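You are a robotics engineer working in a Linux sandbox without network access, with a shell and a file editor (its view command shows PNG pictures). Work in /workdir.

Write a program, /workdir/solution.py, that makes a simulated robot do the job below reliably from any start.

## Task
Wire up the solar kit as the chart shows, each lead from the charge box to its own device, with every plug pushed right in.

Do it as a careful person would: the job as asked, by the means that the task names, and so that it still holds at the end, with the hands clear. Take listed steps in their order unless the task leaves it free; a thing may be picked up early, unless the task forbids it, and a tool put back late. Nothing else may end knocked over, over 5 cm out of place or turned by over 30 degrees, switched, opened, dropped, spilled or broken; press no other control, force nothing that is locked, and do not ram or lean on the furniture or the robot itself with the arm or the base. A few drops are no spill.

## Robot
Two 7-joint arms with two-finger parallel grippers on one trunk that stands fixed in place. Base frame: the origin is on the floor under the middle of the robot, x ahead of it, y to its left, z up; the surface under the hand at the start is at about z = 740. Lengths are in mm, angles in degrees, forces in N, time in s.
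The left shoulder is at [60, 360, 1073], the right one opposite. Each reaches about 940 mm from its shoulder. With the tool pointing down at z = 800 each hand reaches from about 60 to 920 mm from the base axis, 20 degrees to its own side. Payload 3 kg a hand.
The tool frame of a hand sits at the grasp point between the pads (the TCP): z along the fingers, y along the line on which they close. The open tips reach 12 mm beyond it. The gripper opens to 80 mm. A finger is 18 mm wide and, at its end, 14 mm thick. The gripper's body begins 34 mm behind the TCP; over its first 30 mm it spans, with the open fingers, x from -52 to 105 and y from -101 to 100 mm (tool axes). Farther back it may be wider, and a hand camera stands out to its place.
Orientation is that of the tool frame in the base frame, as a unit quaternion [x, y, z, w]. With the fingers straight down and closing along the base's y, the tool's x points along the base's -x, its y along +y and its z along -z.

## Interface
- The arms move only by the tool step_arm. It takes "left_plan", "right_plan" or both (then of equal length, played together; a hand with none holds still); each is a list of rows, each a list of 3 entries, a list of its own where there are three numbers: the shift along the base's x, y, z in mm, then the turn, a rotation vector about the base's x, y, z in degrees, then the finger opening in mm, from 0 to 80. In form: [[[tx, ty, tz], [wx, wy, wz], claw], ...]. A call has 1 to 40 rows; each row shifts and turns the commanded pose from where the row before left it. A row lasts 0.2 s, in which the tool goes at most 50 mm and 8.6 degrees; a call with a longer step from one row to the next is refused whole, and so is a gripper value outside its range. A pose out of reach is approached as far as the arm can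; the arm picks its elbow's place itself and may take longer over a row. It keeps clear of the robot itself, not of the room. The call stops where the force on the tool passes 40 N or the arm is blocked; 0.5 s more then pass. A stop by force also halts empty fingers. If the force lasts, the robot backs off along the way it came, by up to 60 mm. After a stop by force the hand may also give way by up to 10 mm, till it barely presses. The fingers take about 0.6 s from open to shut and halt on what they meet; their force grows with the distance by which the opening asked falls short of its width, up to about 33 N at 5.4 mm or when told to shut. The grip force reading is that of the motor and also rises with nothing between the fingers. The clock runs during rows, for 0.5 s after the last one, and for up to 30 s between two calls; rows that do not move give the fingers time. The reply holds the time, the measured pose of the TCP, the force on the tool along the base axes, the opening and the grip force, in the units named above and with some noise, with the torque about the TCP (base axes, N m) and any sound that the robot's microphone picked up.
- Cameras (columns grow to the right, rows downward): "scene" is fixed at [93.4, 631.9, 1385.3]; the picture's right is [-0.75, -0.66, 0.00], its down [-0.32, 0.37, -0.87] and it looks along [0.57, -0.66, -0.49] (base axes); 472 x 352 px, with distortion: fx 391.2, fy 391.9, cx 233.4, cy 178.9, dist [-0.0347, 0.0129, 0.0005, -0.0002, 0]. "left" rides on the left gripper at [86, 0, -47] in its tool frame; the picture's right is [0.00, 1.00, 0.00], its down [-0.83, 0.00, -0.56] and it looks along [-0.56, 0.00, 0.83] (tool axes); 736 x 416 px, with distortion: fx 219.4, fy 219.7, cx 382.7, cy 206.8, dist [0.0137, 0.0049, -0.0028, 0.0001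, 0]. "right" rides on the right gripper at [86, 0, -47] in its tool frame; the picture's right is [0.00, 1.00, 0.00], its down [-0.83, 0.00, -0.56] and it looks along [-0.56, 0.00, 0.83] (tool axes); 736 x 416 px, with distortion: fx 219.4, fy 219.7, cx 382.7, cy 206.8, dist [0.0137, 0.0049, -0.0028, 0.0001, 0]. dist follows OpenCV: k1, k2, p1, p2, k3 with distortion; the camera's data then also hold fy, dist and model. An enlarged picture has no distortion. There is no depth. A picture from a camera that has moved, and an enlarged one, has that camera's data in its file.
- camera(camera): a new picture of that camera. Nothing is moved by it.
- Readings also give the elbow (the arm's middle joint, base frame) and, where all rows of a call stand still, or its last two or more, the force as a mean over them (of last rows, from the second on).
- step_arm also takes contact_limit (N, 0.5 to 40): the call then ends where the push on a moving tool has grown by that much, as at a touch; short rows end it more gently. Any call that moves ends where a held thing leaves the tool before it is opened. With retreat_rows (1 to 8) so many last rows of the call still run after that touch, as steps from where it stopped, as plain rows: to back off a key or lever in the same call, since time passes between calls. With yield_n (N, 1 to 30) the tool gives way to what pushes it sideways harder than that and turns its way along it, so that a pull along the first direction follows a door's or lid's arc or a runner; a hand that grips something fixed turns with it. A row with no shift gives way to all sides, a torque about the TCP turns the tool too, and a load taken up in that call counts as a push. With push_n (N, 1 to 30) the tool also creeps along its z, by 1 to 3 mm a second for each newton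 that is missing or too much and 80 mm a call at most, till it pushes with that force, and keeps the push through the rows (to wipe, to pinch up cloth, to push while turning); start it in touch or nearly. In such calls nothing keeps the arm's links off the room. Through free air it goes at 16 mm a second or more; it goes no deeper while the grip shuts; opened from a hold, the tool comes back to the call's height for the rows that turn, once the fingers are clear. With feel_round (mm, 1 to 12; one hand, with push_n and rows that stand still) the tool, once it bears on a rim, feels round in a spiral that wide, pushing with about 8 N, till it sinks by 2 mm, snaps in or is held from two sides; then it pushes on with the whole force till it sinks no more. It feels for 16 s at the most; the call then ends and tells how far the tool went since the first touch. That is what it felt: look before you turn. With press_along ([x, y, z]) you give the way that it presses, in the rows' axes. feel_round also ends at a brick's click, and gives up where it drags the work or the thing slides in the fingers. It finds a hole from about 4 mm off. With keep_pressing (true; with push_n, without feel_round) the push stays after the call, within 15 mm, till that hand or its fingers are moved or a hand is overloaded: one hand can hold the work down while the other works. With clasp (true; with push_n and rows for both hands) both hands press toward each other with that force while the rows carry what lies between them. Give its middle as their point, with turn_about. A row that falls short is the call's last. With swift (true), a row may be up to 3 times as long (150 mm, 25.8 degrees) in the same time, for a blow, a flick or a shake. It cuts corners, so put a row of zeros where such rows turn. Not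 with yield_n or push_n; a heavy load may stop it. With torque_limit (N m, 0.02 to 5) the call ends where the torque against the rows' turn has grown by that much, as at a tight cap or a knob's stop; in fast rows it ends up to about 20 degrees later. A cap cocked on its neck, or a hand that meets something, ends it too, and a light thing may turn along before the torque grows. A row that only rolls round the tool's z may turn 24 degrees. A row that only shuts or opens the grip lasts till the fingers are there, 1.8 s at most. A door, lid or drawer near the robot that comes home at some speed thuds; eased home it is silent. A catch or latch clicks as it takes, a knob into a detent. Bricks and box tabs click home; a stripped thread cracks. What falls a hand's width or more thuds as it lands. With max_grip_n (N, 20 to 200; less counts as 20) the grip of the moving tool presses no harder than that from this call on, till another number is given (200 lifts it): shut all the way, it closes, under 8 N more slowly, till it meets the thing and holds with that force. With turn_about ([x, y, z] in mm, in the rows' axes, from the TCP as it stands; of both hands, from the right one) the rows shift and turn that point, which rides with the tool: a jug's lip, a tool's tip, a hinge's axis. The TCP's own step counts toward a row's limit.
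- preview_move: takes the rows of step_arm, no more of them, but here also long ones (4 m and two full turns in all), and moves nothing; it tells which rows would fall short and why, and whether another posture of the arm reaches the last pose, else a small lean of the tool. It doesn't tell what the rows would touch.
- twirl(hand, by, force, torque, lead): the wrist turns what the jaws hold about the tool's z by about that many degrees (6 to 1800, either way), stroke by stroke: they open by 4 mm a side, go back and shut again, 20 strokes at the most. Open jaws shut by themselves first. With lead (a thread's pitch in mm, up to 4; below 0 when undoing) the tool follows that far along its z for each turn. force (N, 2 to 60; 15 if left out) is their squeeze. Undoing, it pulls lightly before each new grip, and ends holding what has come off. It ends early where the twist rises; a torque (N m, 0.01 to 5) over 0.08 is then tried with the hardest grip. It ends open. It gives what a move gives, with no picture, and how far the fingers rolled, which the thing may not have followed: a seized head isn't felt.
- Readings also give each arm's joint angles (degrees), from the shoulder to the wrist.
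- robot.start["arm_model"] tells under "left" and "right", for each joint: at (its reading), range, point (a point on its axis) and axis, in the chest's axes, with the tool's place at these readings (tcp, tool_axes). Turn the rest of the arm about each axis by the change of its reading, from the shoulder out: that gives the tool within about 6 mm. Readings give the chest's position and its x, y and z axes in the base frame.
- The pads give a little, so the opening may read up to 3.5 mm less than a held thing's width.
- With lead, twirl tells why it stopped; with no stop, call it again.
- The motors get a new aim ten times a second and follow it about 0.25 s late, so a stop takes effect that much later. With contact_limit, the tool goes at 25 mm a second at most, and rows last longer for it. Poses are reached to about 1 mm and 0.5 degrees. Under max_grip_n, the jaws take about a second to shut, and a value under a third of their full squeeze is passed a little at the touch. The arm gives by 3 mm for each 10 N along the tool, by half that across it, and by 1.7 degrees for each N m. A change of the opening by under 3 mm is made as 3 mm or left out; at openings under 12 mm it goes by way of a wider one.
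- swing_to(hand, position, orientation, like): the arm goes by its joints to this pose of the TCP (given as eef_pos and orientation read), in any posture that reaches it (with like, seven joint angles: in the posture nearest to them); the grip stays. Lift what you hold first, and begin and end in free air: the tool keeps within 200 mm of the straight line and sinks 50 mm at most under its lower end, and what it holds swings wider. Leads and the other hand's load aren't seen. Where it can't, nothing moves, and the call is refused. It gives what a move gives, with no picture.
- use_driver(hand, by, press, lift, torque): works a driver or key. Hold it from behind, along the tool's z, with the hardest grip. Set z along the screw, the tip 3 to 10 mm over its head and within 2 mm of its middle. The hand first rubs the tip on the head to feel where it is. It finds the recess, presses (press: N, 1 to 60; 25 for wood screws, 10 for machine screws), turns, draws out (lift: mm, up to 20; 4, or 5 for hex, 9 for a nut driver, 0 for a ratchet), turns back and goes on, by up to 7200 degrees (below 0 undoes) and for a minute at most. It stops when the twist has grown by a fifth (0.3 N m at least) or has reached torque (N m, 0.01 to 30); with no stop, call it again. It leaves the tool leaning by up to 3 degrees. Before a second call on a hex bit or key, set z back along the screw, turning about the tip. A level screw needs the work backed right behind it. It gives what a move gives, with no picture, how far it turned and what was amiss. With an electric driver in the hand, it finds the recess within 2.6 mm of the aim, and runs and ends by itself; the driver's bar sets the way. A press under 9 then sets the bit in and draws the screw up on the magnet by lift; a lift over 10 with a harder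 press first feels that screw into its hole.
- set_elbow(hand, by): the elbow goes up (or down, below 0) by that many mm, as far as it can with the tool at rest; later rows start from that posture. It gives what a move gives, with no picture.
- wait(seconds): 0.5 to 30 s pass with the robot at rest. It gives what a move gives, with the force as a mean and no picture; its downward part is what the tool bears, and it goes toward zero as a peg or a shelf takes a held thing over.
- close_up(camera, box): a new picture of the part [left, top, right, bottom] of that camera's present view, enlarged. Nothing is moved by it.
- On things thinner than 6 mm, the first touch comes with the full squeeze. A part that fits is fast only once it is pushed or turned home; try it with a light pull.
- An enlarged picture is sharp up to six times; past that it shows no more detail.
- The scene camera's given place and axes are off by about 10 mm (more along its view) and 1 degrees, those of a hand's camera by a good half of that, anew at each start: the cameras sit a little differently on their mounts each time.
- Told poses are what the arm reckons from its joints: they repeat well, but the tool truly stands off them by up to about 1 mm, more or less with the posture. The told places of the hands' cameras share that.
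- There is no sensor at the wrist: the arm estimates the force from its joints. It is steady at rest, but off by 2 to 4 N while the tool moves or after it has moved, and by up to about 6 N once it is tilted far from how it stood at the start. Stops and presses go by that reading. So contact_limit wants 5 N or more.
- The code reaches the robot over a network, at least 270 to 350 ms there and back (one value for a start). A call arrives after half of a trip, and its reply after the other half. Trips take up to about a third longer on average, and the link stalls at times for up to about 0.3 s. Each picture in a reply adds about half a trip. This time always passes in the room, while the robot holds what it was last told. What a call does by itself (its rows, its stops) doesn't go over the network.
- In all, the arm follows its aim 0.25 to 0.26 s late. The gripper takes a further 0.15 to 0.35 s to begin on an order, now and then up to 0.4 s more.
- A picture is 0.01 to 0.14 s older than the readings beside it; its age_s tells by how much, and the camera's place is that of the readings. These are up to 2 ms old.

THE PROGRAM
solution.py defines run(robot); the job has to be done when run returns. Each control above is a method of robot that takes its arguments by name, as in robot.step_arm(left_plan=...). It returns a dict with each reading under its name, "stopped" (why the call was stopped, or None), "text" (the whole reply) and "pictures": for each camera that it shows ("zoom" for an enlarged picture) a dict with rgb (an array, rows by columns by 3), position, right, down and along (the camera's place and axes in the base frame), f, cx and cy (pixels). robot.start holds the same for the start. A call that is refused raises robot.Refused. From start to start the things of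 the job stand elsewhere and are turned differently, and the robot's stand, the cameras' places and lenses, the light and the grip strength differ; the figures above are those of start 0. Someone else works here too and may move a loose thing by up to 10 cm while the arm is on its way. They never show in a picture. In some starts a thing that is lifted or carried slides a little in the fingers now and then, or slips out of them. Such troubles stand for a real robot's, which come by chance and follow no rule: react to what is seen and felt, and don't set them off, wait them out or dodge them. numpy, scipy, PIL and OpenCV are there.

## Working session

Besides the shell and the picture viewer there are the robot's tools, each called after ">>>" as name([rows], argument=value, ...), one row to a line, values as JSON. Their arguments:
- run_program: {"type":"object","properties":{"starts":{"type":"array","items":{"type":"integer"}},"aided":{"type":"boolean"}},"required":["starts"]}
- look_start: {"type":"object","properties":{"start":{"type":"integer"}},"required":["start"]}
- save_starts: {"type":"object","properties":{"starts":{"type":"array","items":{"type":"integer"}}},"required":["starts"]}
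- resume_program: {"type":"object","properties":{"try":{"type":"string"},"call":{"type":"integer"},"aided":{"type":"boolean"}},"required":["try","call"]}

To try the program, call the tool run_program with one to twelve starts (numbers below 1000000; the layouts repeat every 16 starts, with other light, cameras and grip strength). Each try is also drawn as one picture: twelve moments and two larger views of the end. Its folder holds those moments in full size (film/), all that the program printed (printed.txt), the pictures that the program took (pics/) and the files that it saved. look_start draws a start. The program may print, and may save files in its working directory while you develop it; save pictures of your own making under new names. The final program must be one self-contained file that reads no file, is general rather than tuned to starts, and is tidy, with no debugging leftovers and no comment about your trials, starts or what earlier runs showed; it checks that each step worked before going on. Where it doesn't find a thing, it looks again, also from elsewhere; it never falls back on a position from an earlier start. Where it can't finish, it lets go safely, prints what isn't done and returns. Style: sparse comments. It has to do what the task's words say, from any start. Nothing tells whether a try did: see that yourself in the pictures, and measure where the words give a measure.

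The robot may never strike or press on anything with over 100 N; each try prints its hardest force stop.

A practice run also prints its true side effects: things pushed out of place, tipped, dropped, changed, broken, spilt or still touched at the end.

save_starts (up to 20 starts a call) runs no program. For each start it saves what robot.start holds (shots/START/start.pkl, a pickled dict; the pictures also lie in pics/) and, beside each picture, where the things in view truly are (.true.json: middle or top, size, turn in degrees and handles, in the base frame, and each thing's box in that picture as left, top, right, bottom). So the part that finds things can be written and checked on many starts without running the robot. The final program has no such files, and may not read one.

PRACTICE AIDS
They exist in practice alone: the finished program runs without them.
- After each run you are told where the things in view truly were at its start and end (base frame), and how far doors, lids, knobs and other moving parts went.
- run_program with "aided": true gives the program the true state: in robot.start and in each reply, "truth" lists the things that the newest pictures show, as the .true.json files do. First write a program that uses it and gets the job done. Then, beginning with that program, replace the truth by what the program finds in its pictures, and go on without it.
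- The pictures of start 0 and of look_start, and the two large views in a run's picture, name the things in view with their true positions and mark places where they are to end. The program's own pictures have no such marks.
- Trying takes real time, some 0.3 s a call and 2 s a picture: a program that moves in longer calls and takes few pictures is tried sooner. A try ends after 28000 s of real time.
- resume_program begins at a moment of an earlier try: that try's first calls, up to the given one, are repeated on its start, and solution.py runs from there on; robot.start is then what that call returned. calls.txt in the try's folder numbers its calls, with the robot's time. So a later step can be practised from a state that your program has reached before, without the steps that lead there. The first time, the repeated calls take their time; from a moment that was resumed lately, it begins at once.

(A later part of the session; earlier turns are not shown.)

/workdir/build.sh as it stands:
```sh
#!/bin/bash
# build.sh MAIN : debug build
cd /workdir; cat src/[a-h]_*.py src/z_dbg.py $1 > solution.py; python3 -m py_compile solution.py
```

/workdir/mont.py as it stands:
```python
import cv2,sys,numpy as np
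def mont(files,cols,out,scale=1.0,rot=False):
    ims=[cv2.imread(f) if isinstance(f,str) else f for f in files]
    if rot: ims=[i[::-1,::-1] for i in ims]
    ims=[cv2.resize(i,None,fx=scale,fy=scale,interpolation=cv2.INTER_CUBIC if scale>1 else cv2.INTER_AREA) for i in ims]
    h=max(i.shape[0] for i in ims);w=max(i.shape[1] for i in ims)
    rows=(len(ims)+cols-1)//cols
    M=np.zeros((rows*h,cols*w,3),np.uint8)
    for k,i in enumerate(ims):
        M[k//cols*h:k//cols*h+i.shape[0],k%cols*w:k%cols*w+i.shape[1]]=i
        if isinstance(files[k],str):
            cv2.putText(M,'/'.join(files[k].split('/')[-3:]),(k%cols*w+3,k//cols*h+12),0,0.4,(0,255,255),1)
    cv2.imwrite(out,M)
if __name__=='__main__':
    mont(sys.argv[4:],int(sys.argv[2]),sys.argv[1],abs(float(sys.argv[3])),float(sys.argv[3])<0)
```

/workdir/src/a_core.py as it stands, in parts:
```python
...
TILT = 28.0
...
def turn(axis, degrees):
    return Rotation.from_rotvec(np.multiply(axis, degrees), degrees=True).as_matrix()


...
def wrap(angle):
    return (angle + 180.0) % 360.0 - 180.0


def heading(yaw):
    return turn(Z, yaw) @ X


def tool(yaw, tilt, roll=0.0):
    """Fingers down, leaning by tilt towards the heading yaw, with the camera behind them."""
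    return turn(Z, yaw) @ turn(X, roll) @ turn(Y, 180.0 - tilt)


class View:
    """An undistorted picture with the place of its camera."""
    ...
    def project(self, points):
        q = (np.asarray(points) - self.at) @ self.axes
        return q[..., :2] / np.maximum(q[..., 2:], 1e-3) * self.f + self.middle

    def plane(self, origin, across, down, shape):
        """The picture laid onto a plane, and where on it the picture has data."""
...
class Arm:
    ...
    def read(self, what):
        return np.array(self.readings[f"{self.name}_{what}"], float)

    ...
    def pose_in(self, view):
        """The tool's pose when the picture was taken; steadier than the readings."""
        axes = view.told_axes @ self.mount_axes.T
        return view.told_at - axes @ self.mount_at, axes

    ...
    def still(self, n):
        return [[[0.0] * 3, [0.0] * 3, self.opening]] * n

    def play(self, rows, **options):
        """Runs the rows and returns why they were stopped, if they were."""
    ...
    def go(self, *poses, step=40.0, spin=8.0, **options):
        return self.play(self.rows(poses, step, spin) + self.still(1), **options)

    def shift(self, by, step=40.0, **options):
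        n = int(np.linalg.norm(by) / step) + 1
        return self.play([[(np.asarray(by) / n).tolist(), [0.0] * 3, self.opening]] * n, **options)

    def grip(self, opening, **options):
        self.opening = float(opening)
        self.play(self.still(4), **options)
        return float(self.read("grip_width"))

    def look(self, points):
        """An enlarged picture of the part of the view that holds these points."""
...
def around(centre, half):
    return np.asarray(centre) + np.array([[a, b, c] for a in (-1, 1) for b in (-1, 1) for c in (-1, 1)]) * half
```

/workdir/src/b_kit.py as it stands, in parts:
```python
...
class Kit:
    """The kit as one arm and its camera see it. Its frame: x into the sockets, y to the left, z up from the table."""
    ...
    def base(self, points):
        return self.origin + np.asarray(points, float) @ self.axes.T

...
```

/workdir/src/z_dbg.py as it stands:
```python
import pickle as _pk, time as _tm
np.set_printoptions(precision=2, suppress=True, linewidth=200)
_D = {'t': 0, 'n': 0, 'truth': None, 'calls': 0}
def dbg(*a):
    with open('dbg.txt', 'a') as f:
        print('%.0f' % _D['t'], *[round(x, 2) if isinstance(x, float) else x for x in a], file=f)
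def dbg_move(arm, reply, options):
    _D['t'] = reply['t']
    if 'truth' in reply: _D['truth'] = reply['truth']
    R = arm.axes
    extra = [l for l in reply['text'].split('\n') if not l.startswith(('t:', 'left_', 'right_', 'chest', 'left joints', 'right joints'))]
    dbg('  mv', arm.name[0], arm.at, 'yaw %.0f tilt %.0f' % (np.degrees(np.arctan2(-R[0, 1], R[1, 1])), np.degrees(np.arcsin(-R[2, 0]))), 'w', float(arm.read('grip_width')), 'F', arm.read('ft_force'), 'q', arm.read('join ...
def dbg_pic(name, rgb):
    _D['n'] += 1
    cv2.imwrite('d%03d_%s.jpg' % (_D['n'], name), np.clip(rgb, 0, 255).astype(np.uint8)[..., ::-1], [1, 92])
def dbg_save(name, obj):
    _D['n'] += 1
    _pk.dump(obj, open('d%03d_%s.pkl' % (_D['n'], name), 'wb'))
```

View /workdir/start0/pics/000_left.png

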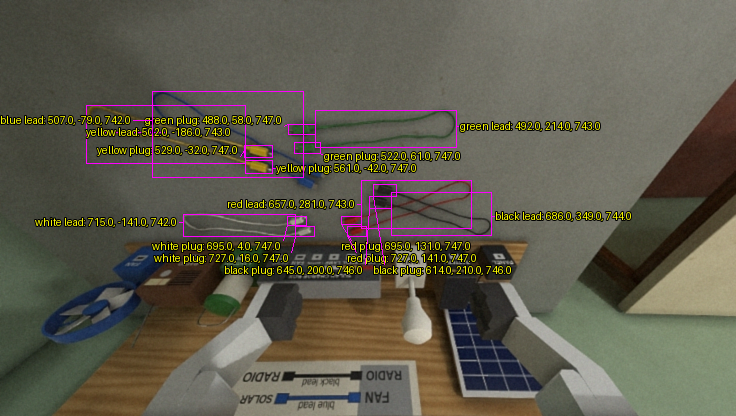

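```bash
cd /workdir && cat > off.py <<'EOF'
import glob, pickle, sys, time
def load_src(*names):
    g = {}
    src = ''.join(open(f).read() for f in sorted(glob.glob('/workdir/src/[a-h]_*.py')))
    exec(compile(src, 'src', 'exec'), g)
    g['dbg'] = lambda *a: None
    g['dbg_pic'] = g['dbg_save'] = g['dbg_move'] = lambda *a: None
    return g
G = load_src(); globals().update({k: v for k, v in G.items() if not k.startswith('__')})
np.set_printoptions(precision=2, suppress=True, linewidth=200)
from mont import mont
def mkview(d):
    v = View.__new__(View); v.__dict__.update(d); return v
def mkkit(d):
    return Kit(d['middle'], d['yaw'])
def load_survey(f):
    V, k, T = pickle.load(open(f, 'rb'))[:3]
    return [mkview(d) for d in V], mkkit(k), T
def bgr(a): return np.ascontiguousarray(np.clip(a, 0, 255).astype(np.uint8)[..., ::-1])
EOF
python3 - <<'EOF'
from off import *
ims=[]
for f in sorted(glob.glob('runs/009*/d001_survey.pkl')):
    V,kit,T=load_survey(f)
    ims.append(bgr(V[1].rgb[::-1,::-1]))
print(V[0].rgb.shape,[v.f for v in V], T[:3])
mont(ims,2,'v/a.png')
EOF
```

```text
(416, 736, 3) [396.2, 355.1, 344.6] [{'name': 'yellow lead', 'centre': [567.0, -163.0, 743.0], 'corners': [[602.0, -273.0, 742.0], [565.0, -30.0, 747.0], [531.0, -35.0, 747.0], [569.0, -278.0, 742.0]], 'top_z': 747.0}, {'name': 'yellow plug', 'centre': [528.0, -12.0, 747.0], 'size': [14.0, 14.0, 50.0], 'yaw': 8.0, 'tilt': 90, 'foot_top_z': [740.0, 754.0]}, {'name': 'yellow plug', 'centre': [562.0, -7.0, 747.0], 'size': [14.0, 14.0, 50.0], 'yaw': 8.0, 'tilt': 90, 'foot_top_z': [740.0, 754.0]}]
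```

View /workdir/v/a.png

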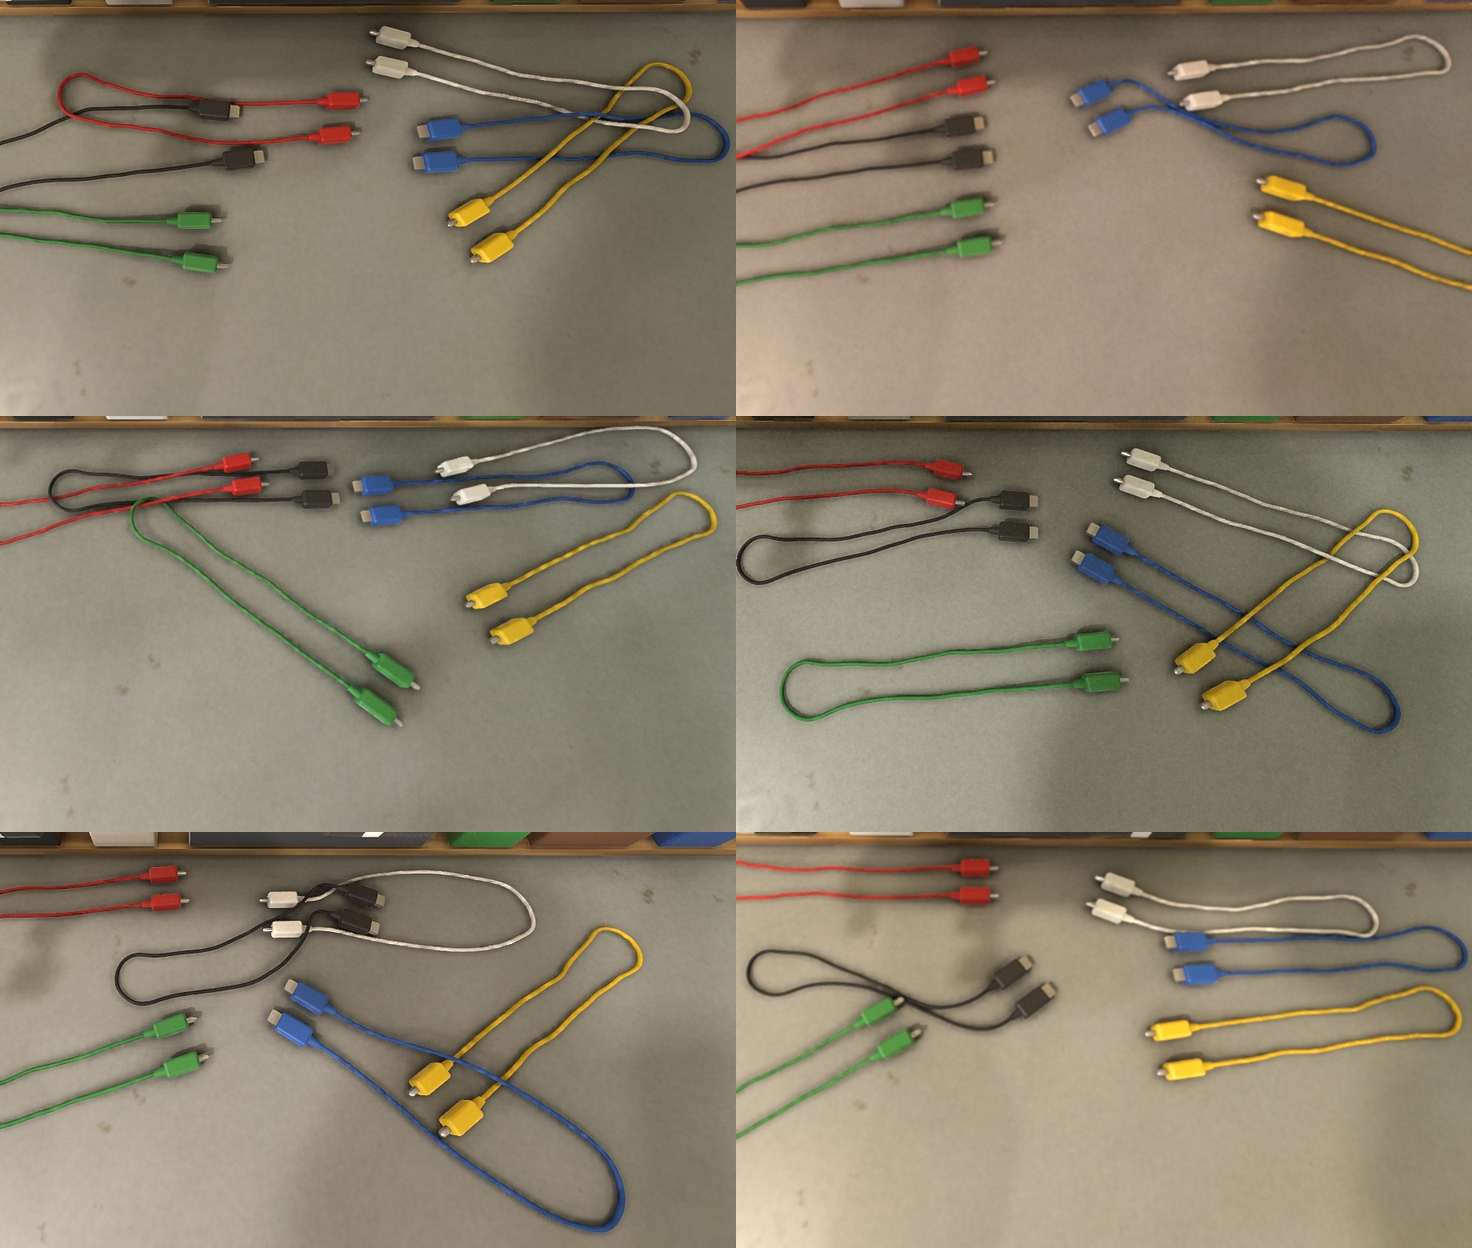

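```bash
cd /workdir
cat > src/x4.py <<'EOF'
def run(robot):
    rd = dict(robot.start); L, Rt = Arm(robot, 'left', rd), Arm(robot, 'right', rd)
    dbg({k: [j['range'] for j in v['joints']] if 'joints' in v else v for k, v in robot.start['arm_model'].items() if isinstance(v, dict)})
    home = lambda a: a.go(([480, 380 * a.side, 1000], tool(0, 0)))
    home(L); home(Rt)
    L.mount_error = np.array([-1.9, 0.77, -5.77, 0.94, 0.14, 0.12]); kit = Kit(np.array([770.2, 70.45, 792.23]), 0)
    a = L
    def state():
        dbg([(t['name'][:3], t['centre'], wrap(t['yaw'] + 90), t['tilt'], t['foot_top_z']) for t in _D['truth'] if t['name'] in ('white plug', 'black plug')])
    def overview(c=(620, 100, 740)):
        a.opening = 80
        a.go(([600, c[1], 960], tool(0, 0))); v = a.look(around(c, (150, 250, 0))); dbg_pic('ov', v.plane(np.array([780, c[1] + 250, 745.]), -Y, -X, (330, 500))[0])
        a.play(a.still(1)); state()
    def plug(colour, idx):
        t = [t for t in _D['truth'] if t['name'] == colour + ' plug'][idx]
        return np.array(t['centre']), wrap(t['yaw'] + 90), t['size']
    def rake(colour, idx, by, back):
        c, yaw, _ = plug(colour, idx); p = c - heading(yaw) * back + X * 10; p[2] = 756.5; R = tool(0, 28); a.opening = 0
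        a.go((p + [-30, 0, 90], R), (p + Z * 25, R)); a.go((p, R), contact_limit=10); a.shift([-by, 0, 0], step=8); a.shift([5, 0, 40])
        overview((620, c[1], 740))
    def relocate(colour, idx, back, to, yaw2):
        c, yaw, size = plug(colour, idx)
        g = c - heading(yaw) * back; g[2] = 753.5; a.opening = 18
        a.go((g + Z * 120, tool(yaw, 0)), (g + Z * 30, tool(yaw, 0)))
        a.go((g, tool(yaw, 0)), contact_limit=10, step=5)
        a.grip(0); dbg_pic('grip', a.look(around(a.at - Z * 8, (30, 30, 30))).rgb[::-1, ::-1])
        p = np.array([*to, 753.5])
        a.go((g + Z * 30, tool(yaw, 0)), (p + Z * 30, tool(yaw2, 0)), step=15)
        dbg_pic('held', a.look(around(a.at - Z * 8, (30, 30, 30))).rgb[::-1, ::-1]); a.play(a.still(1)); state()
        a.go((p + Z, tool(yaw2, 0)), contact_limit=10); a.grip(22); a.shift(Z * 60); overview()
    def do(colour, y, idx, dz=0, dy=0):
        c, yaw, size = plug(colour, idx)
        g = c - heading(yaw) * 9; g[2] = kit.origin[2] + 15.5
        a.opening = size[0] + 9
        a.go((g + Z * 120, tool(yaw, TILT)), (g + Z * 30, tool(yaw, TILT)))
        a.go((g, tool(yaw, TILT)), contact_limit=10, step=5)
        if a.grip(0) < 10: a.shift(Z * 100); return
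        a.shift(Z * 60, step=15)
        s = kit.base([0, y + dy, 52 + dz]); R = tool(0, TILT); off = np.array([-34, 0, 15.5 - size[1] / 2])
        a.go((s + off - X * 90 + Z * 20, R), step=20, spin=6)
        v = a.look(around(a.at - Z * 8, (15, 15, 15))); dbg_pic('held', v.rgb[::-1, ::-1]); dbg_save('held', (v.__dict__, a.pose_in(v)))
        a.go((s + off - X * 5, R), step=15); state()
        a.shift(X * 16, step=1.5, contact_limit=6); state()
        a.play(a.still(10), push_n=25, press_along=[1, 0, 0], feel_round=4); state()
        a.grip(size[0] + 7); state()
        a.shift([-15, 0, 40], step=15); a.shift([-80, 0, 60])
        overview()
    overview()
    rake('white', 0, 120, 38)
    rake('white', 1, 90, 38)
    overview()
    relocate('black', 0, 25, (570, 200), -70)
    do('black', -100, 0)
    do('black', -60, 1, 2.5, 2)
EOF
./build.sh src/x4.py
```

```text
(no output)
```

>>> run_program(starts=[0], aided=true)

```text
start 0: the program ran to its end; ended at 134 s after 65 calls; force stops 1, the hardest at 107 N; side effects: none; picture: runs/010_start0/film.png
truly, at the start (base frame, mm): yellow lead middle [502.0, -186.0, 743.0]; yellow plug middle [529.0, -32.0, 747.0], turned -17.0 degrees; yellow plug middle [561.0, -42.0, 747.0], turned -19.0 degrees; red lead middle [657.0, 281.0, 743.0]; red plug middle [695.0, 131.0, 747.0], turned -164.0 degrees; red plug middle [727.0, 141.0, 747.0], turned -160.0 degrees; white lead middle [715.0, -141.0, 742.0]; white plug middle [695.0, 4.0, 747.0], turned 20.0 degrees; white plug middle [727.0, 16.0, 747.0], turned 20.0 degrees; green lead middle [492.0, 214.0, 743.0]; green plug middle [488.0, 58.0, 747.0], turned -175.0 degrees; green plug middle [522.0, 61.0, 747.0], turned -175.0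 degrees; black lead middle [686.0, 349.0, 744.0]; black plug middle [614.0, 210.0, 746.0], turned 159.0 degrees; black plug middle [645.0, 200.0, 746.0], turned 162.0 degrees; blue lead middle [507.0, -79.0, 742.0]
truly, at the end (base frame, mm): yellow lead middle [502.0, -186.0, 743.0]; yellow plug middle [529.0, -32.0, 747.0], turned -17.0 degrees; yellow plug middle [561.0, -42.0, 747.0], turned -19.0 degrees; red lead middle [632.0, 257.0, 743.0]; red plug middle [703.0, 125.0, 747.0], turned -170.0 degrees; red plug middle [727.0, 141.0, 747.0], turned -159.0 degrees; white lead middle [674.0, -140.0, 742.0]; white plug middle [600.0, 5.0, 747.0], turned 18.0 degrees; white plug middle [727.0, 16.0, 747.0], turned 20.0 degrees; green lead middle [489.0, 214.0, 743.0]; green plug middle [488.0, 58.0, 747.0], turned -173.0 degrees; green plug middle [523.0, 61.0, 747.0], turned -177.0 degrees; black lead middle [618.0, 49.0, 764.0]; black plug middle [750.0, -28.0, 793.0], turned -94.0 degrees; black plug middle [754.0, 10.0, 793.0], turned -90.0 degrees; blue lead middle [507.0, -79.0, 742.0]
```

```bash
cd /workdir && sed -e 's/the commanded pose now lies on the measured one//' -e 's/the force on the tool changed by as much as was asked/TOUCH/' runs/010_start0/dbg.txt | cut -c1-420; python3 mont.py v/a.png 3 1 runs/010_start0/d*ov.jpg; python3 mont.py v/b.png 2 0.7 runs/010_start0/d*{grip,held}.jpg
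```

```text
0 {'left': {'at': [11.18, -20.1, 8.29, 134.1, 3.11, 65.83, 17.73], 'range': [[-164.0, 164.0], [-99.0, 99.0], [-164.0, 164.0], [6.0, 174.0], [-164.0, 164.0], [-33.0, 179.0], [-209.0, 119.0]], 'point': [[60.0, 360.0, 0.0], [60.0, 360.0, 0.0], [-46.5, 381.1, 296.8], [26.4, 354.5, 324.8], [390.9, 233.5, 242.7], [390.9, 233.5, 242.7], [474.7, 206.8, 135.7]], 'axis': [[0.0, 0.0, -1.0], [0.1939, 0.981, 0.0], [0.3371, -0.066
2   mv l [ 479.9  379.9 1000.7] yaw -0 tilt -0 w 80.0 F [-0.7  2.4  1.4] q [  2 -16  -5 148  -2  49  -1] 
5   mv r [ 479.6 -379.4  999.7] yaw -0 tilt -0 w 80.0 F [ 1.1  0.2 -0.4] q [  4 -17  -7 148  -3  48  -1] 
7   mv l [600.2 100.3 959.8] yaw -0 tilt -0 w 80.0 F [-1.4  1.4  0.9] q [ 16  16  10 115  -4  50  28] 
9   mv l [600.2 100.6 959.9] yaw -0 tilt -0 w 80.0 F [-1.4  0.2  1.3] q [ 16  16  10 115  -4  50  28] 
9 [('whi', [695.0, 4.0, 747.0], 110.0, 90, [740.0, 754.0]), ('whi', [727.0, 16.0, 747.0], 110.0, 90, [740.0, 754.0]), ('bla', [614.0, 210.0, 746.0], -111.0, 90, [740.0, 752.0]), ('bla', [645.0, 200.0, 746.0], -108.0, 90, [740.0, 752.0])]
11   mv l [718.2 -31.7 781.7] yaw -0 tilt 28 w 0.0 F [-0.3  1.2  0.5] q [ 37  55  -8  87 -30  18  60] 
13   mv l [717.6 -32.6 756.3] yaw -0 tilt 28 w 0.0 F [ 0.8 -1.   1.1] q [ 38  58  -9  85 -30  16  62] 
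17   mv l [598.3 -32.  756.5] yaw -0 tilt 28 w 0.0 F [-0.8 -0.1  1.2] q [ 56  48 -22 110 -35   5  77] 
18   mv l [602.8 -31.8 795.7] yaw -0 tilt 28 w 0.0 F [-1.8  1.1 -0.7] q [ 54  42 -20 111 -34   8  74] 
20   mv l [599.6   3.8 961.8] yaw -0 tilt -0 w 80.0 F [-2.2  0.8  1.5] q [ 26  24   8 103  -4  54  36] 
22   mv l [599.7   3.8 961.4] yaw -0 tilt -0 w 80.0 F [-1.9  0.6  1.5] q [ 26  24   8 103  -4  54  36] 
22 [('whi', [600.0, 5.0, 747.0], 108.0, 90, [740.0, 754.0]), ('whi', [727.0, 16.0, 747.0], 110.0, 90, [740.0, 754.0]), ('bla', [614.0, 210.0, 746.0], -111.0, 90, [740.0, 752.0]), ('bla', [645.0, 200.0, 746.0], -108.0, 90, [740.0, 752.0])]
24   mv l [744.8 -20.2 792.6] yaw 0 tilt 28 w 0.0 F [-0.6 -0.4  1.1] q [ 36  56  -8  83 -24  20  54] stops so far: 1, the hardest at 107 N stopped in row 8 (left hand): the force on the tool passed its limit at 107 N (the readings are from after the stop); the commanded pose is now the measured one
26   mv l [746.3 -20.1 774.2] yaw 0 tilt 29 w 0.0 F [-7.3  1.3  0.1] q [ 36  58  -9  81 -25  17  55] stops so far: 1, the hardest at 107 N stopped in row 1 (left hand): TOUCH; the commanded pose now lies on the row's line, as far along as the tool got
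29   mv l [658.4 -19.2 775.1] yaw 0 tilt 28 w 0.0 F [-0.4  0.5 -0.9] q [ 47  49 -17 102 -28   9  65] stops so far: 1, the hardest at 107 N
31   mv l [662.7 -19.9 814.3] yaw -0 tilt 28 w 0.0 F [-2.   0.3 -0.9] q [ 46  44 -16 103 -28  12  63] stops so far: 1, the hardest at 107 N
32   mv l [600.1  15.9 961.1] yaw 0 tilt 0 w 79.8 F [-0.6  0.2  1.3] q [ 26  23   7 105  -4  53  35] stops so far: 1, the hardest at 107 N
34   mv l [600.2  15.8 960.8] yaw 0 tilt -0 w 79.8 F [-0.7  0.2  1.5] q [ 26  23   7 104  -4  53  35] stops so far: 1, the hardest at 107 N
34 [('whi', [600.0, 5.0, 747.0], 108.0, 90, [740.0, 754.0]), ('whi', [727.0, 16.0, 747.0], 110.0, 90, [740.0, 754.0]), ('bla', [614.0, 210.0, 746.0], -111.0, 90, [740.0, 752.0]), ('bla', [645.0, 200.0, 746.0], -108.0, 90, [740.0, 752.0])]
36   mv l [600.2 100.6 959.9] yaw 0 tilt -0 w 79.8 F [-1.2 -0.1  0.7] q [ 21  16   5 115  -1  50  27] stops so far: 1, the hardest at 107 N
37   mv l [600.  100.4 959.8] yaw 0 tilt -0 w 79.8 F [-1.1  0.2  1.1] q [ 21  16   5 115  -2  50  27] stops so far: 1, the hardest at 107 N
37 [('whi', [600.0, 5.0, 747.0], 108.0, 90, [740.0, 754.0]), ('whi', [727.0, 16.0, 747.0], 110.0, 90, [740.0, 754.0]), ('bla', [614.0, 210.0, 746.0], -111.0, 90, [740.0, 752.0]), ('bla', [645.0, 200.0, 746.0], -108.0, 90, [740.0, 752.0])]
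41   mv l [622.1 234.  782.6] yaw -111 tilt 0 w 17.5 F [-1.2  0.8  0.6] q [ -1  34  13 120 -14  28 -89] stops so far: 1, the hardest at 107 N
44   mv l [623.1 232.1 753.5] yaw -111 tilt 0 w 17.5 F [-1.3  0.4  0.7] q [  0  38  11 118 -16  26 -87] stops so far: 1, the hardest at 107 N
46   mv l [623.3 232.3 753.7] yaw -111 tilt -0 w 6.5 F [-0.9 -0.7  2. ] q [  1  38  11 118 -16  26 -87] stops so far: 1, the hardest at 107 N
49   mv l [570.1 200.1 782.8] yaw -70 tilt 0 w 6.5 F [-0.8  1.6 -0.2] q [ 11  28   6 129  -6  23 -48] stops so far: 1, the hardest at 107 N
50   mv l [570.2 200.3 782.7] yaw -70 tilt 0 w 6.5 F [-0.9  1.6 -0.3] q [ 11  28   6 129  -6  23 -48] stops so far: 1, the hardest at 107 N
50 [('whi', [600.0, 5.0, 747.0], 108.0, 90, [740.0, 754.0]), ('whi', [727.0, 16.0, 747.0], 110.0, 90, [740.0, 754.0]), ('bla', [578.0, 177.0, 775.0], -73.0, 90, [769.0, 781.0]), ('bla', [646.0, 198.0, 746.0], -112.0, 90, [740.0, 752.0])]
52   mv l [570.  200.6 755. ] yaw -70 tilt 0 w 6.5 F [-0.8  0.5  0.7] q [ 12  32   5 128  -7  20 -47] stops so far: 1, the hardest at 107 N
54   mv l [570.  200.5 755. ] yaw -70 tilt -0 w 22.5 F [-0.5  1.1  0.4] q [ 12  33   4 128  -7  20 -47] stops so far: 1, the hardest at 107 N
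55   mv l [569.2 199.8 814.6] yaw -70 tilt -0 w 22.5 F [-0.8  0.9 -0.8] q [ 11  24   6 130  -6  26 -48] stops so far: 1, the hardest at 107 N
58   mv l [599.8 100.4 961.2] yaw -0 tilt -0 w 80.0 F [0.3 1.  0.1] q [ 26  16  -1 114   0  50  26] stops so far: 1, the hardest at 107 N
60   mv l [599.7 100.5 960.9] yaw -0 tilt -0 w 80.0 F [0.3 0.9 0.1] q [ 26  16  -1 114   0  50  26] stops so far: 1, the hardest at 107 N
60 [('whi', [600.0, 5.0, 747.0], 108.0, 90, [740.0, 754.0]), ('whi', [727.0, 16.0, 747.0], 110.0, 90, [740.0, 754.0]), ('bla', [577.0, 177.0, 746.0], -81.0, 90, [740.0, 752.0]), ('bla', [646.0, 198.0, 746.0], -113.0, 90, [740.0, 752.0])]
64   mv l [576.4 186.  785.7] yaw -81 tilt 28 w 27.5 F [-0.6  2.8  0.2] q [  -7   31   24  129   51   18 -117] stops so far: 1, the hardest at 107 N
66   mv l [575.4 185.9 756.1] yaw -81 tilt 28 w 27.5 F [-1.3  2.4  1.7] q [  -8   36   25  127   52   15 -120] stops so far: 1, the hardest at 107 N
68   mv l [575.4 185.9 756.1] yaw -81 tilt 28 w 17.0 F [-1.9  2.   1. ] q [  -8   36   25  127   51   15 -119] stops so far: 1, the hardest at 107 N
70   mv l [575.2 185.9 816.1] yaw -81 tilt 28 w 17.0 F [-0.9  4.   1.4] q [  -7   26   24  131   48   21 -112] stops so far: 1, the hardest at 107 N
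73   mv l [646.8 -30.1 821.4] yaw 0 tilt 28 w 17.0 F [-2.5  0.6  0. ] q [ 79  57 -45 103  48  17  12] stops so far: 1, the hardest at 107 N
76   mv l [731.2 -29.5 801.3] yaw 0 tilt 28 w 17.0 F [-1.2  0.  -0.2] q [ 67  67 -44  83  46  24  13] stops so far: 1, the hardest at 107 N
76 [('whi', [600.0, 5.0, 747.0], 108.0, 90, [740.0, 754.0]), ('whi', [727.0, 16.0, 747.0], 110.0, 90, [740.0, 754.0]), ('bla', [740.0, -30.0, 791.0], 0.0, 90, [785.0, 797.0]), ('bla', [674.0, 185.0, 746.0], -50.0, 90, [740.0, 752.0])]
78   mv l [739.3 -29.5 802.3] yaw 0 tilt 28 w 17.0 F [-0.1 -0.8 -0.2] q [ 66  68 -44  81  46  25  13] stops so far: 1, the hardest at 107 N stopped in row 8 (left hand): TOUCH; the commanded pose now lies on the row's line, as far along as the tool got
78 [('whi', [600.0, 5.0, 747.0], 108.0, 90, [740.0, 754.0]), ('whi', [727.0, 16.0, 747.0], 110.0, 90, [740.0, 754.0]), ('bla', [748.0, -30.0, 792.0], 0.0, 90, [786.0, 798.0]), ('bla', [674.0, 185.0, 746.0], -50.0, 90, [740.0, 752.0])]
96   mv l [741.4 -29.8 803.6] yaw 0 tilt 27 w 17.0 F [-6.6  2.5 -3.1] q [ 65  67 -43  80  42  26  15] the left tool went since the first touch: [1.8, -0.4, 1.4] stops so far: 1, the hardest at 107 N
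96 [('whi', [600.0, 5.0, 747.0], 108.0, 90, [740.0, 754.0]), ('whi', [727.0, 16.0, 747.0], 110.0, 90, [740.0, 754.0]), ('bla', [750.0, -30.0, 793.0], 1.0, 88, [786.0, 800.0]), ('bla', [674.0, 185.0, 746.0], -50.0, 90, [740.0, 752.0])]
98   mv l [741.4 -29.8 803.5] yaw 0 tilt 27 w 25.0 F [-0.6  0.1  0.7] q [ 64  67 -43  80  42  26  15] stops so far: 1, the hardest at 107 N
98 [('whi', [600.0, 5.0, 747.0], 108.0, 90, [740.0, 754.0]), ('whi', [727.0, 16.0, 747.0], 110.0, 90, [740.0, 754.0]), ('bla', [750.0, -30.0, 793.0], 0.0, 88, [786.0, 800.0]), ('bla', [674.0, 185.0, 746.0], -50.0, 90, [740.0, 752.0])]
99   mv l [727.8 -31.  845.7] yaw 0 tilt 28 w 25.0 F [-0.7  0.3 -0.3] q [ 68  61 -45  87  41  26  15] stops so far: 1, the hardest at 107 N
101   mv l [647.9 -30.6 905.9] yaw 0 tilt 28 w 25.0 F [ 0.  -0.8  0. ] q [ 84  48 -52 106  40  24  16] stops so far: 1, the hardest at 107 N
103   mv l [600.3  99.6 960.3] yaw -0 tilt 0 w 79.8 F [-1.9  2.6  1.2] q [ 80  29 -60 113  31  55   5] stops so far: 1, the hardest at 107 N
104   mv l [600.4  99.6 960.3] yaw -0 tilt 0 w 79.8 F [-1.8  2.6  1.2] q [ 80  29 -60 113  31  55   6] stops so far: 1, the hardest at 107 N
104 [('whi', [600.0, 5.0, 747.0], 108.0, 90, [740.0, 754.0]), ('whi', [727.0, 16.0, 747.0], 110.0, 90, [740.0, 754.0]), ('bla', [750.0, -30.0, 793.0], 0.0, 88, [786.0, 800.0]), ('bla', [674.0, 185.0, 746.0], -50.0, 90, [740.0, 752.0])]
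108   mv l [668.4 191.9 784.9] yaw -50 tilt 28 w 27.2 F [0.2 2.3 1.9] q [  37   40  -21  113   84   26 -104] stops so far: 1, the hardest at 107 N
110   mv l [668.5 191.2 757.7] yaw -50 tilt 28 w 27.0 F [-4.9  0.4  6.7] q [  36   44  -19  110   89   25 -108] stops so far: 1, the hardest at 107 N
112   mv l [669.4 192.  758. ] yaw -50 tilt 28 w 17.2 F [-2.2  1.1  5.9] q [  36   44  -19  110   89   24 -109] stops so far: 1, the hardest at 107 N
114   mv l [667.7 191.1 816.5] yaw -50 tilt 28 w 17.2 F [-1.8  1.   1.2] q [  38   36  -22  115   80   25 -101] stops so far: 1, the hardest at 107 N
116   mv l [647.   12.  824.1] yaw -0 tilt 28 w 17.2 F [-2.2  0.9  1. ] q [ 80  55 -46 108  58  17   0] stops so far: 1, the hardest at 107 N
119   mv l [731.3  13.  804.5] yaw -0 tilt 28 w 17.2 F [-0.2 -1.   0.6] q [ 68  66 -46  89  56  23   2] stops so far: 1, the hardest at 107 N
119 [('whi', [600.0, 5.0, 747.0], 108.0, 90, [740.0, 754.0]), ('whi', [727.0, 16.0, 747.0], 110.0, 90, [740.0, 754.0]), ('bla', [750.0, -28.0, 793.0], -4.0, 88, [786.0, 799.0]), ('bla', [739.0, 12.0, 793.0], -1.0, 90, [786.0, 799.0])]
121   mv l [737.5  12.9 804. ] yaw -0 tilt 28 w 17.2 F [-1.7 -0.3 -0.3] q [ 67  66 -46  87  55  24   3] stops so far: 1, the hardest at 107 N stopped in row 6 (left hand): TOUCH; the commanded pose now lies on the row's line, as far along as the tool got
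121 [('whi', [600.0, 5.0, 747.0], 108.0, 90, [740.0, 754.0]), ('whi', [727.0, 16.0, 747.0], 110.0, 90, [740.0, 754.0]), ('bla', [750.0, -28.0, 793.0], -4.0, 88, [786.0, 799.0]), ('bla', [745.0, 12.0, 792.0], -1.0, 90, [786.0, 798.0])]
126   mv l [746.9  10.5 804.8] yaw 0 tilt 26 w 17.0 F [-1.1 -0.1 -1.4] q [ 66  67 -47  84  53  28   5] the left tool went since the first touch: [9.3, -2.3, 1.0] heard: snap stops so far: 1, the hardest at 107 N stopped in row 10 (left hand): it sank and bears again, or is held from two sides; the commanded pose is now the measured one
126 [('whi', [600.0, 5.0, 747.0], 108.0, 90, [740.0, 754.0]), ('whi', [727.0, 16.0, 747.0], 110.0, 90, [740.0, 754.0]), ('bla', [750.0, -28.0, 793.0], -4.0, 89, [786.0, 799.0]), ('bla', [754.0, 10.0, 793.0], 0.0, 88, [786.0, 800.0])]
128   mv l [746.8  10.4 803.8] yaw 0 tilt 26 w 25.0 F [-1.9  0.3  0.5] q [ 66  68 -47  84  53  28   5] stops so far: 1, the hardest at 107 N
128 [('whi', [600.0, 5.0, 747.0], 108.0, 90, [740.0, 754.0]), ('whi', [727.0, 16.0, 747.0], 110.0, 90, [740.0, 754.0]), ('bla', [750.0, -28.0, 793.0], -4.0, 89, [786.0, 799.0]), ('bla', [754.0, 10.0, 793.0], 0.0, 88, [786.0, 800.0])]
129   mv l [731.8  10.6 843.6] yaw 0 tilt 26 w 25.0 F [-0.9 -1.2 -0.8] q [ 70  62 -49  90  51  29   5] stops so far: 1, the hardest at 107 N
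130   mv l [652.9  11.  904.2] yaw 0 tilt 26 w 25.0 F [-1.5 -0.1 -0.2] q [ 86  50 -57 109  49  27   6] stops so far: 1, the hardest at 107 N
132   mv l [599.3  99.6 960.4] yaw 0 tilt -0 w 80.0 F [-0.2  1.6  1.8] q [ 85  34 -66 112  38  58   1] stops so far: 1, the hardest at 107 N
134   mv l [599.5  99.5 960.3] yaw 0 tilt -0 w 80.0 F [-0.6  1.   2.3] q [ 85  34 -66 112  38  58   2] stops so far: 1, the hardest at 107 N
134 [('whi', [600.0, 5.0, 747.0], 108.0, 90, [740.0, 754.0]), ('whi', [727.0, 16.0, 747.0], 110.0, 90, [740.0, 754.0]), ('bla', [750.0, -28.0, 793.0], -4.0, 89, [786.0, 799.0]), ('bla', [754.0, 10.0, 793.0], 0.0, 88, [786.0, 800.0])]
```

View /workdir/v/a.png

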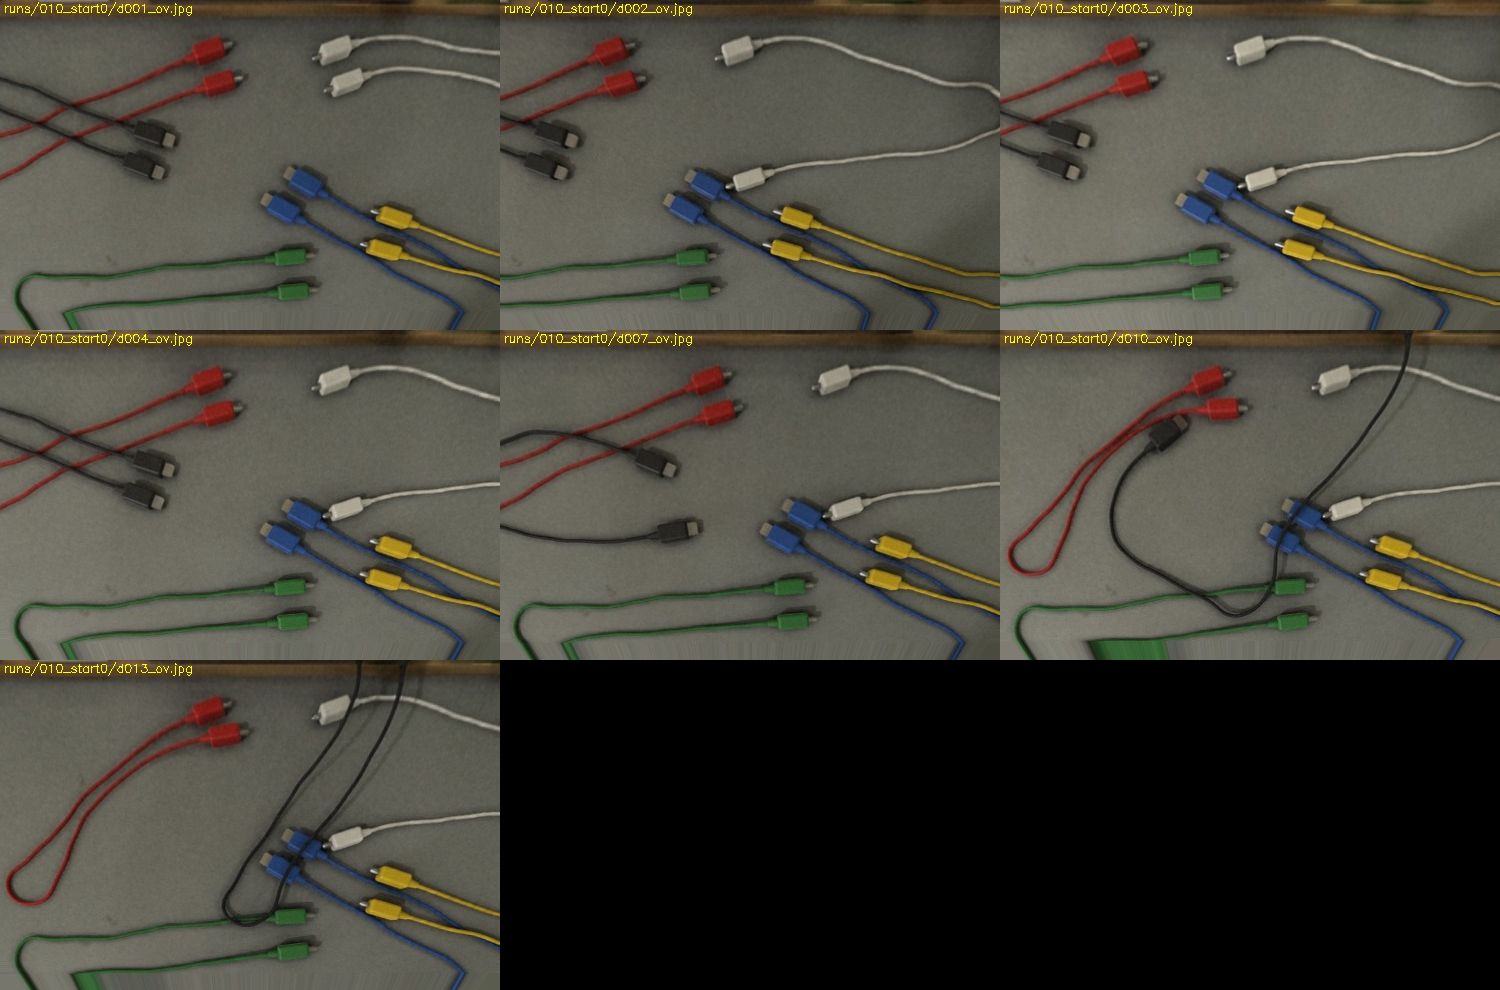

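View /workdir/v/b.png

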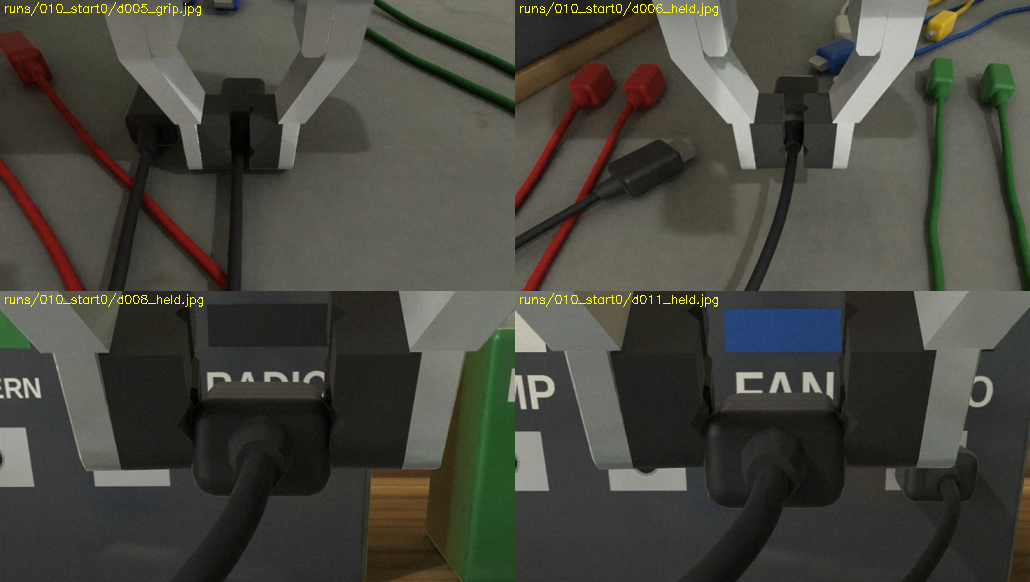

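```bash
cd /workdir
grep -n "" runs/010_start0/calls.txt | sed -n 40,50p | cut -c1-200
cat > src/x5.py <<'EOF'
def run(robot):
    rd = dict(robot.start)
    class A(Arm):
        def __init__(s): s.robot, s.name, s.readings, s.opening = robot, 'left', rd, 0.0
    a = A()
    def state():
        dbg([(t['name'][:3], t['centre'], wrap(t['yaw'] + 90), t['tilt'], t['foot_top_z']) for t in _D['truth'] if t['name'] in ('black plug',)])
    for f in (10, 15, 20, 25, 30):
        a.play(a.still(12), push_n=f, press_along=[1, 0, 0]); state()
EOF
./build.sh src/x5.py
```

```text
40:40 73.3 s step_arm
41:41 73.6 s close_up
42:42 75.9 s step_arm
43:43 78.4 s step_arm
44:44 95.8 s step_arm
45:45 98.0 s step_arm
46:46 99.4 s step_arm
47:47 101.0 s step_arm
48:48 102.9 s step_arm
49:49 103.2 s close_up
50:50 104.3 s step_arm
```

>>> resume_program(try="010_start0", call=44, aided=true)

```text
start 0: the program ran to its end; ended at 112 s after 5 calls; force stops 1, the hardest at 107 N; side effects: solar black lead a is still touched; picture: runs/011_start0/film.png
truly, at the start (base frame, mm): yellow lead middle [502.0, -186.0, 743.0]; yellow plug middle [529.0, -32.0, 747.0], turned -17.0 degrees; yellow plug middle [561.0, -42.0, 747.0], turned -19.0 degrees; red lead middle [657.0, 281.0, 743.0]; red plug middle [695.0, 131.0, 747.0], turned -164.0 degrees; red plug middle [727.0, 141.0, 747.0], turned -160.0 degrees; white lead middle [715.0, -141.0, 742.0]; white plug middle [695.0, 4.0, 747.0], turned 20.0 degrees; white plug middle [727.0, 16.0, 747.0], turned 20.0 degrees; green lead middle [492.0, 214.0, 743.0]; green plug middle [488.0, 58.0, 747.0], turned -175.0 degrees; green plug middle [522.0, 61.0, 747.0], turned -175.0 degrees; black lead middle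 [686.0, 349.0, 744.0]; black plug middle [614.0, 210.0, 746.0], turned 159.0 degrees; black plug middle [645.0, 200.0, 746.0], turned 162.0 degrees; blue lead middle [507.0, -79.0, 742.0]
truly, at the end (base frame, mm): yellow lead middle [502.0, -186.0, 743.0]; yellow plug middle [529.0, -32.0, 747.0], turned -17.0 degrees; yellow plug middle [561.0, -42.0, 747.0], turned -19.0 degrees; red lead middle [633.0, 257.0, 743.0]; red plug middle [699.0, 126.0, 747.0], turned -178.0 degrees; red plug middle [727.0, 141.0, 747.0], turned -159.0 degrees; white lead middle [674.0, -140.0, 742.0]; white plug middle [600.0, 5.0, 747.0], turned 18.0 degrees; white plug middle [727.0, 16.0, 747.0], turned 20.0 degrees; green lead middle [489.0, 214.0, 743.0]; green plug middle [488.0, 58.0, 747.0], turned -173.0 degrees; green plug middle [523.0, 61.0, 747.0], turned -177.0 degrees; black lead middle [591.0, 111.0, 757.0]; black plug middle [754.0, -30.0, 793.0], turned -89.0 degrees; black plug middle [674.0, 185.0, 746.0], turned -140.0 degrees; blue lead middle [507.0, -79.0, 742.0]
```

```bash
cd /workdir && cut -c1-330 runs/011_start0/dbg.txt
```

```text
99   mv l [741.3 -30.1 803.9] yaw 0 tilt 27 w 17.0 F [-9.1  3.6 -2.3] q [ 64  67 -43  80  42  26  15] stops so far: 1, the hardest at 107 N
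99 [('bla', [750.0, -30.0, 793.0], 1.0, 88, [786.0, 800.0]), ('bla', [674.0, 185.0, 746.0], -50.0, 90, [740.0, 752.0])]
102   mv l [741.4 -30.1 804. ] yaw 0 tilt 27 w 17.0 F [-15.6   4.7  -1.3] q [ 64  67 -43  80  42  27  15] stops so far: 1, the hardest at 107 N
102 [('bla', [750.0, -30.0, 793.0], 1.0, 88, [786.0, 800.0]), ('bla', [674.0, 185.0, 746.0], -50.0, 90, [740.0, 752.0])]
105   mv l [742.1 -30.1 803.8] yaw 0 tilt 27 w 17.0 F [-20.6   6.2  -1.2] q [ 64  67 -43  80  42  27  15] stops so far: 1, the hardest at 107 N
105 [('bla', [750.0, -30.0, 793.0], 1.0, 87, [786.0, 800.0]), ('bla', [674.0, 185.0, 746.0], -50.0, 90, [740.0, 752.0])]
108   mv l [742.2 -30.2 803.9] yaw 0 tilt 27 w 17.0 F [-24.9   7.7  -0.3] q [ 64  67 -43  80  42  27  15] stops so far: 1, the hardest at 107 N
108 [('bla', [750.0, -30.0, 793.0], 1.0, 87, [786.0, 800.0]), ('bla', [674.0, 185.0, 746.0], -50.0, 90, [740.0, 752.0])]
112   mv l [745.6 -30.  803.8] yaw -0 tilt 27 w 17.2 F [-32.8   9.4   1.8] q [ 64  68 -42  79  42  27  15] heard: snap stops so far: 1, the hardest at 107 N
112 [('bla', [754.0, -30.0, 793.0], 1.0, 87, [786.0, 800.0]), ('bla', [674.0, 185.0, 746.0], -50.0, 90, [740.0, 752.0])]
```

```bash
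cd /workdir
python3 - <<'EOF'
from off import *
def lr(v):
    small=cv2.resize(v.rgb,None,fx=.25,fy=.25,interpolation=cv2.INTER_AREA)
    T=cv2.resize(cv2.medianBlur(small,21),v.rgb.shape[1::-1],interpolation=cv2.INTER_LINEAR).astype(np.float32)
    return np.log((v.rgb+8.0)/(T+8)),T
ims=[]
for f in sorted(glob.glob('runs/009*/d00?_survey.pkl')):
    V,kit,T=load_survey(f); v=V[1]; l,Tb=lr(v); s=f[9:21]+' T'+str(Tb[250,368].astype(int))
    for c in ('red','yellow','white','green','black'):
        t=[t for t in T if t['name']==c+' plug'][0]
        p=v.project(np.array(t['centre'])+[0,0,6]).round().astype(int)
        s+=' %s%s'%(c[0],np.median(l[p[1]-1:p[1]+2,p[0]-3:p[0]+4].reshape(-1,3),0))
    print(s)
    for c in ('white','black'):
        t=[t for t in T if t['name']==c+' plug']; m=np.mean([x['centre'] for x in t],0)
        for v in V[:2]:
            p=v.project(m); ims.append(bgr(cv2.getRectSubPix(v.rgb,(70,70),tuple(p))[::-1,::-1]))
mont(ims,8,'v/a.png',2.7)
EOF
```

```text
start18/d001 T[140 130 111] r[ 0.29 -0.78 -0.89] y[ 0.47  0.29 -0.93] w[0.48 0.47 0.46] g[-0.48  0.02 -0.42] b[-0.76 -0.74 -0.72]
start18/d002 T[136 131 115] r[ 0.3  -0.68 -0.77] y[ 0.47  0.31 -0.77] w[0.55 0.54 0.55] g[-0.31  0.08 -0.27] b[-0.68 -0.69 -0.67]
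start22/d001 T[160 142 121] r[ 0.42 -0.61 -0.67] y[ 0.54  0.39 -0.66] w[0.66 0.64 0.57] g[-0.52  0.02 -0.48] b[-0.66 -0.69 -0.66]
start22/d002 T[145 138 124] r[ 0.36 -0.61 -0.67] y[ 0.48  0.31 -0.77] w[0.64 0.62 0.55] g[-0.34  0.05 -0.29] b[-0.53 -0.57 -0.54]
start24/d001 T[148 143 128] r[ 0.46 -0.65 -0.68] y[ 0.48  0.31 -0.79] w[0.71 0.68 0.62] g[-0.43  0.   -0.38] b[-0.64 -0.67 -0.67]
start24/d002 T[120 117 103] r[ 0.4  -0.53 -0.58] y[ 0.48  0.32 -0.82] w[0.71 0.69 0.63] g[-0.41  0.   -0.37] b[-0.55 -0.6  -0.58]
start28/d001 T[100  97  95] r[ 0.47 -0.52 -0.59] y[ 0.46  0.28 -0.73] w[0.55 0.52 0.52] g[-0.57 -0.07 -0.55] b[-0.7  -0.73 -0.72]
start28/d002 T[139 137 122] r[ 0.38 -0.6  -0.67] y[ 0.49  0.33 -0.69] w[0.59 0.58 0.57] g[-0.48 -0.03 -0.45] b[-0.65 -0.67 -0.69]
start31/d001 T[128 119 101] r[ 0.33 -0.51 -0.54] y[ 0.54  0.38 -0.64] w[0.66 0.64 0.63] g[-0.51  0.02 -0.46] b[-0.62 -0.65 -0.64]
start31/d002 T[97 94 99] r[ 0.36 -0.57 -0.63] y[ 0.59  0.44 -0.63] w[0.58 0.57 0.56] g[-0.35  0.04 -0.32] b[-0.63 -0.68 -0.67]
start39/d001 T[172 159 134] r[ 0.31 -0.57 -0.65] y[ 0.37  0.28 -0.82] w[0.45 0.43 0.44] g[-0.43  0.04 -0.4 ] b[-0.76 -0.78 -0.76]
start39/d002 T[148 137 113] r[ 0.31 -0.67 -0.76] y[ 0.48  0.32 -0.73] w[0.48 0.47 0.47] g[-0.34  0.04 -0.29] b[-0.6  -0.65 -0.62]
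```

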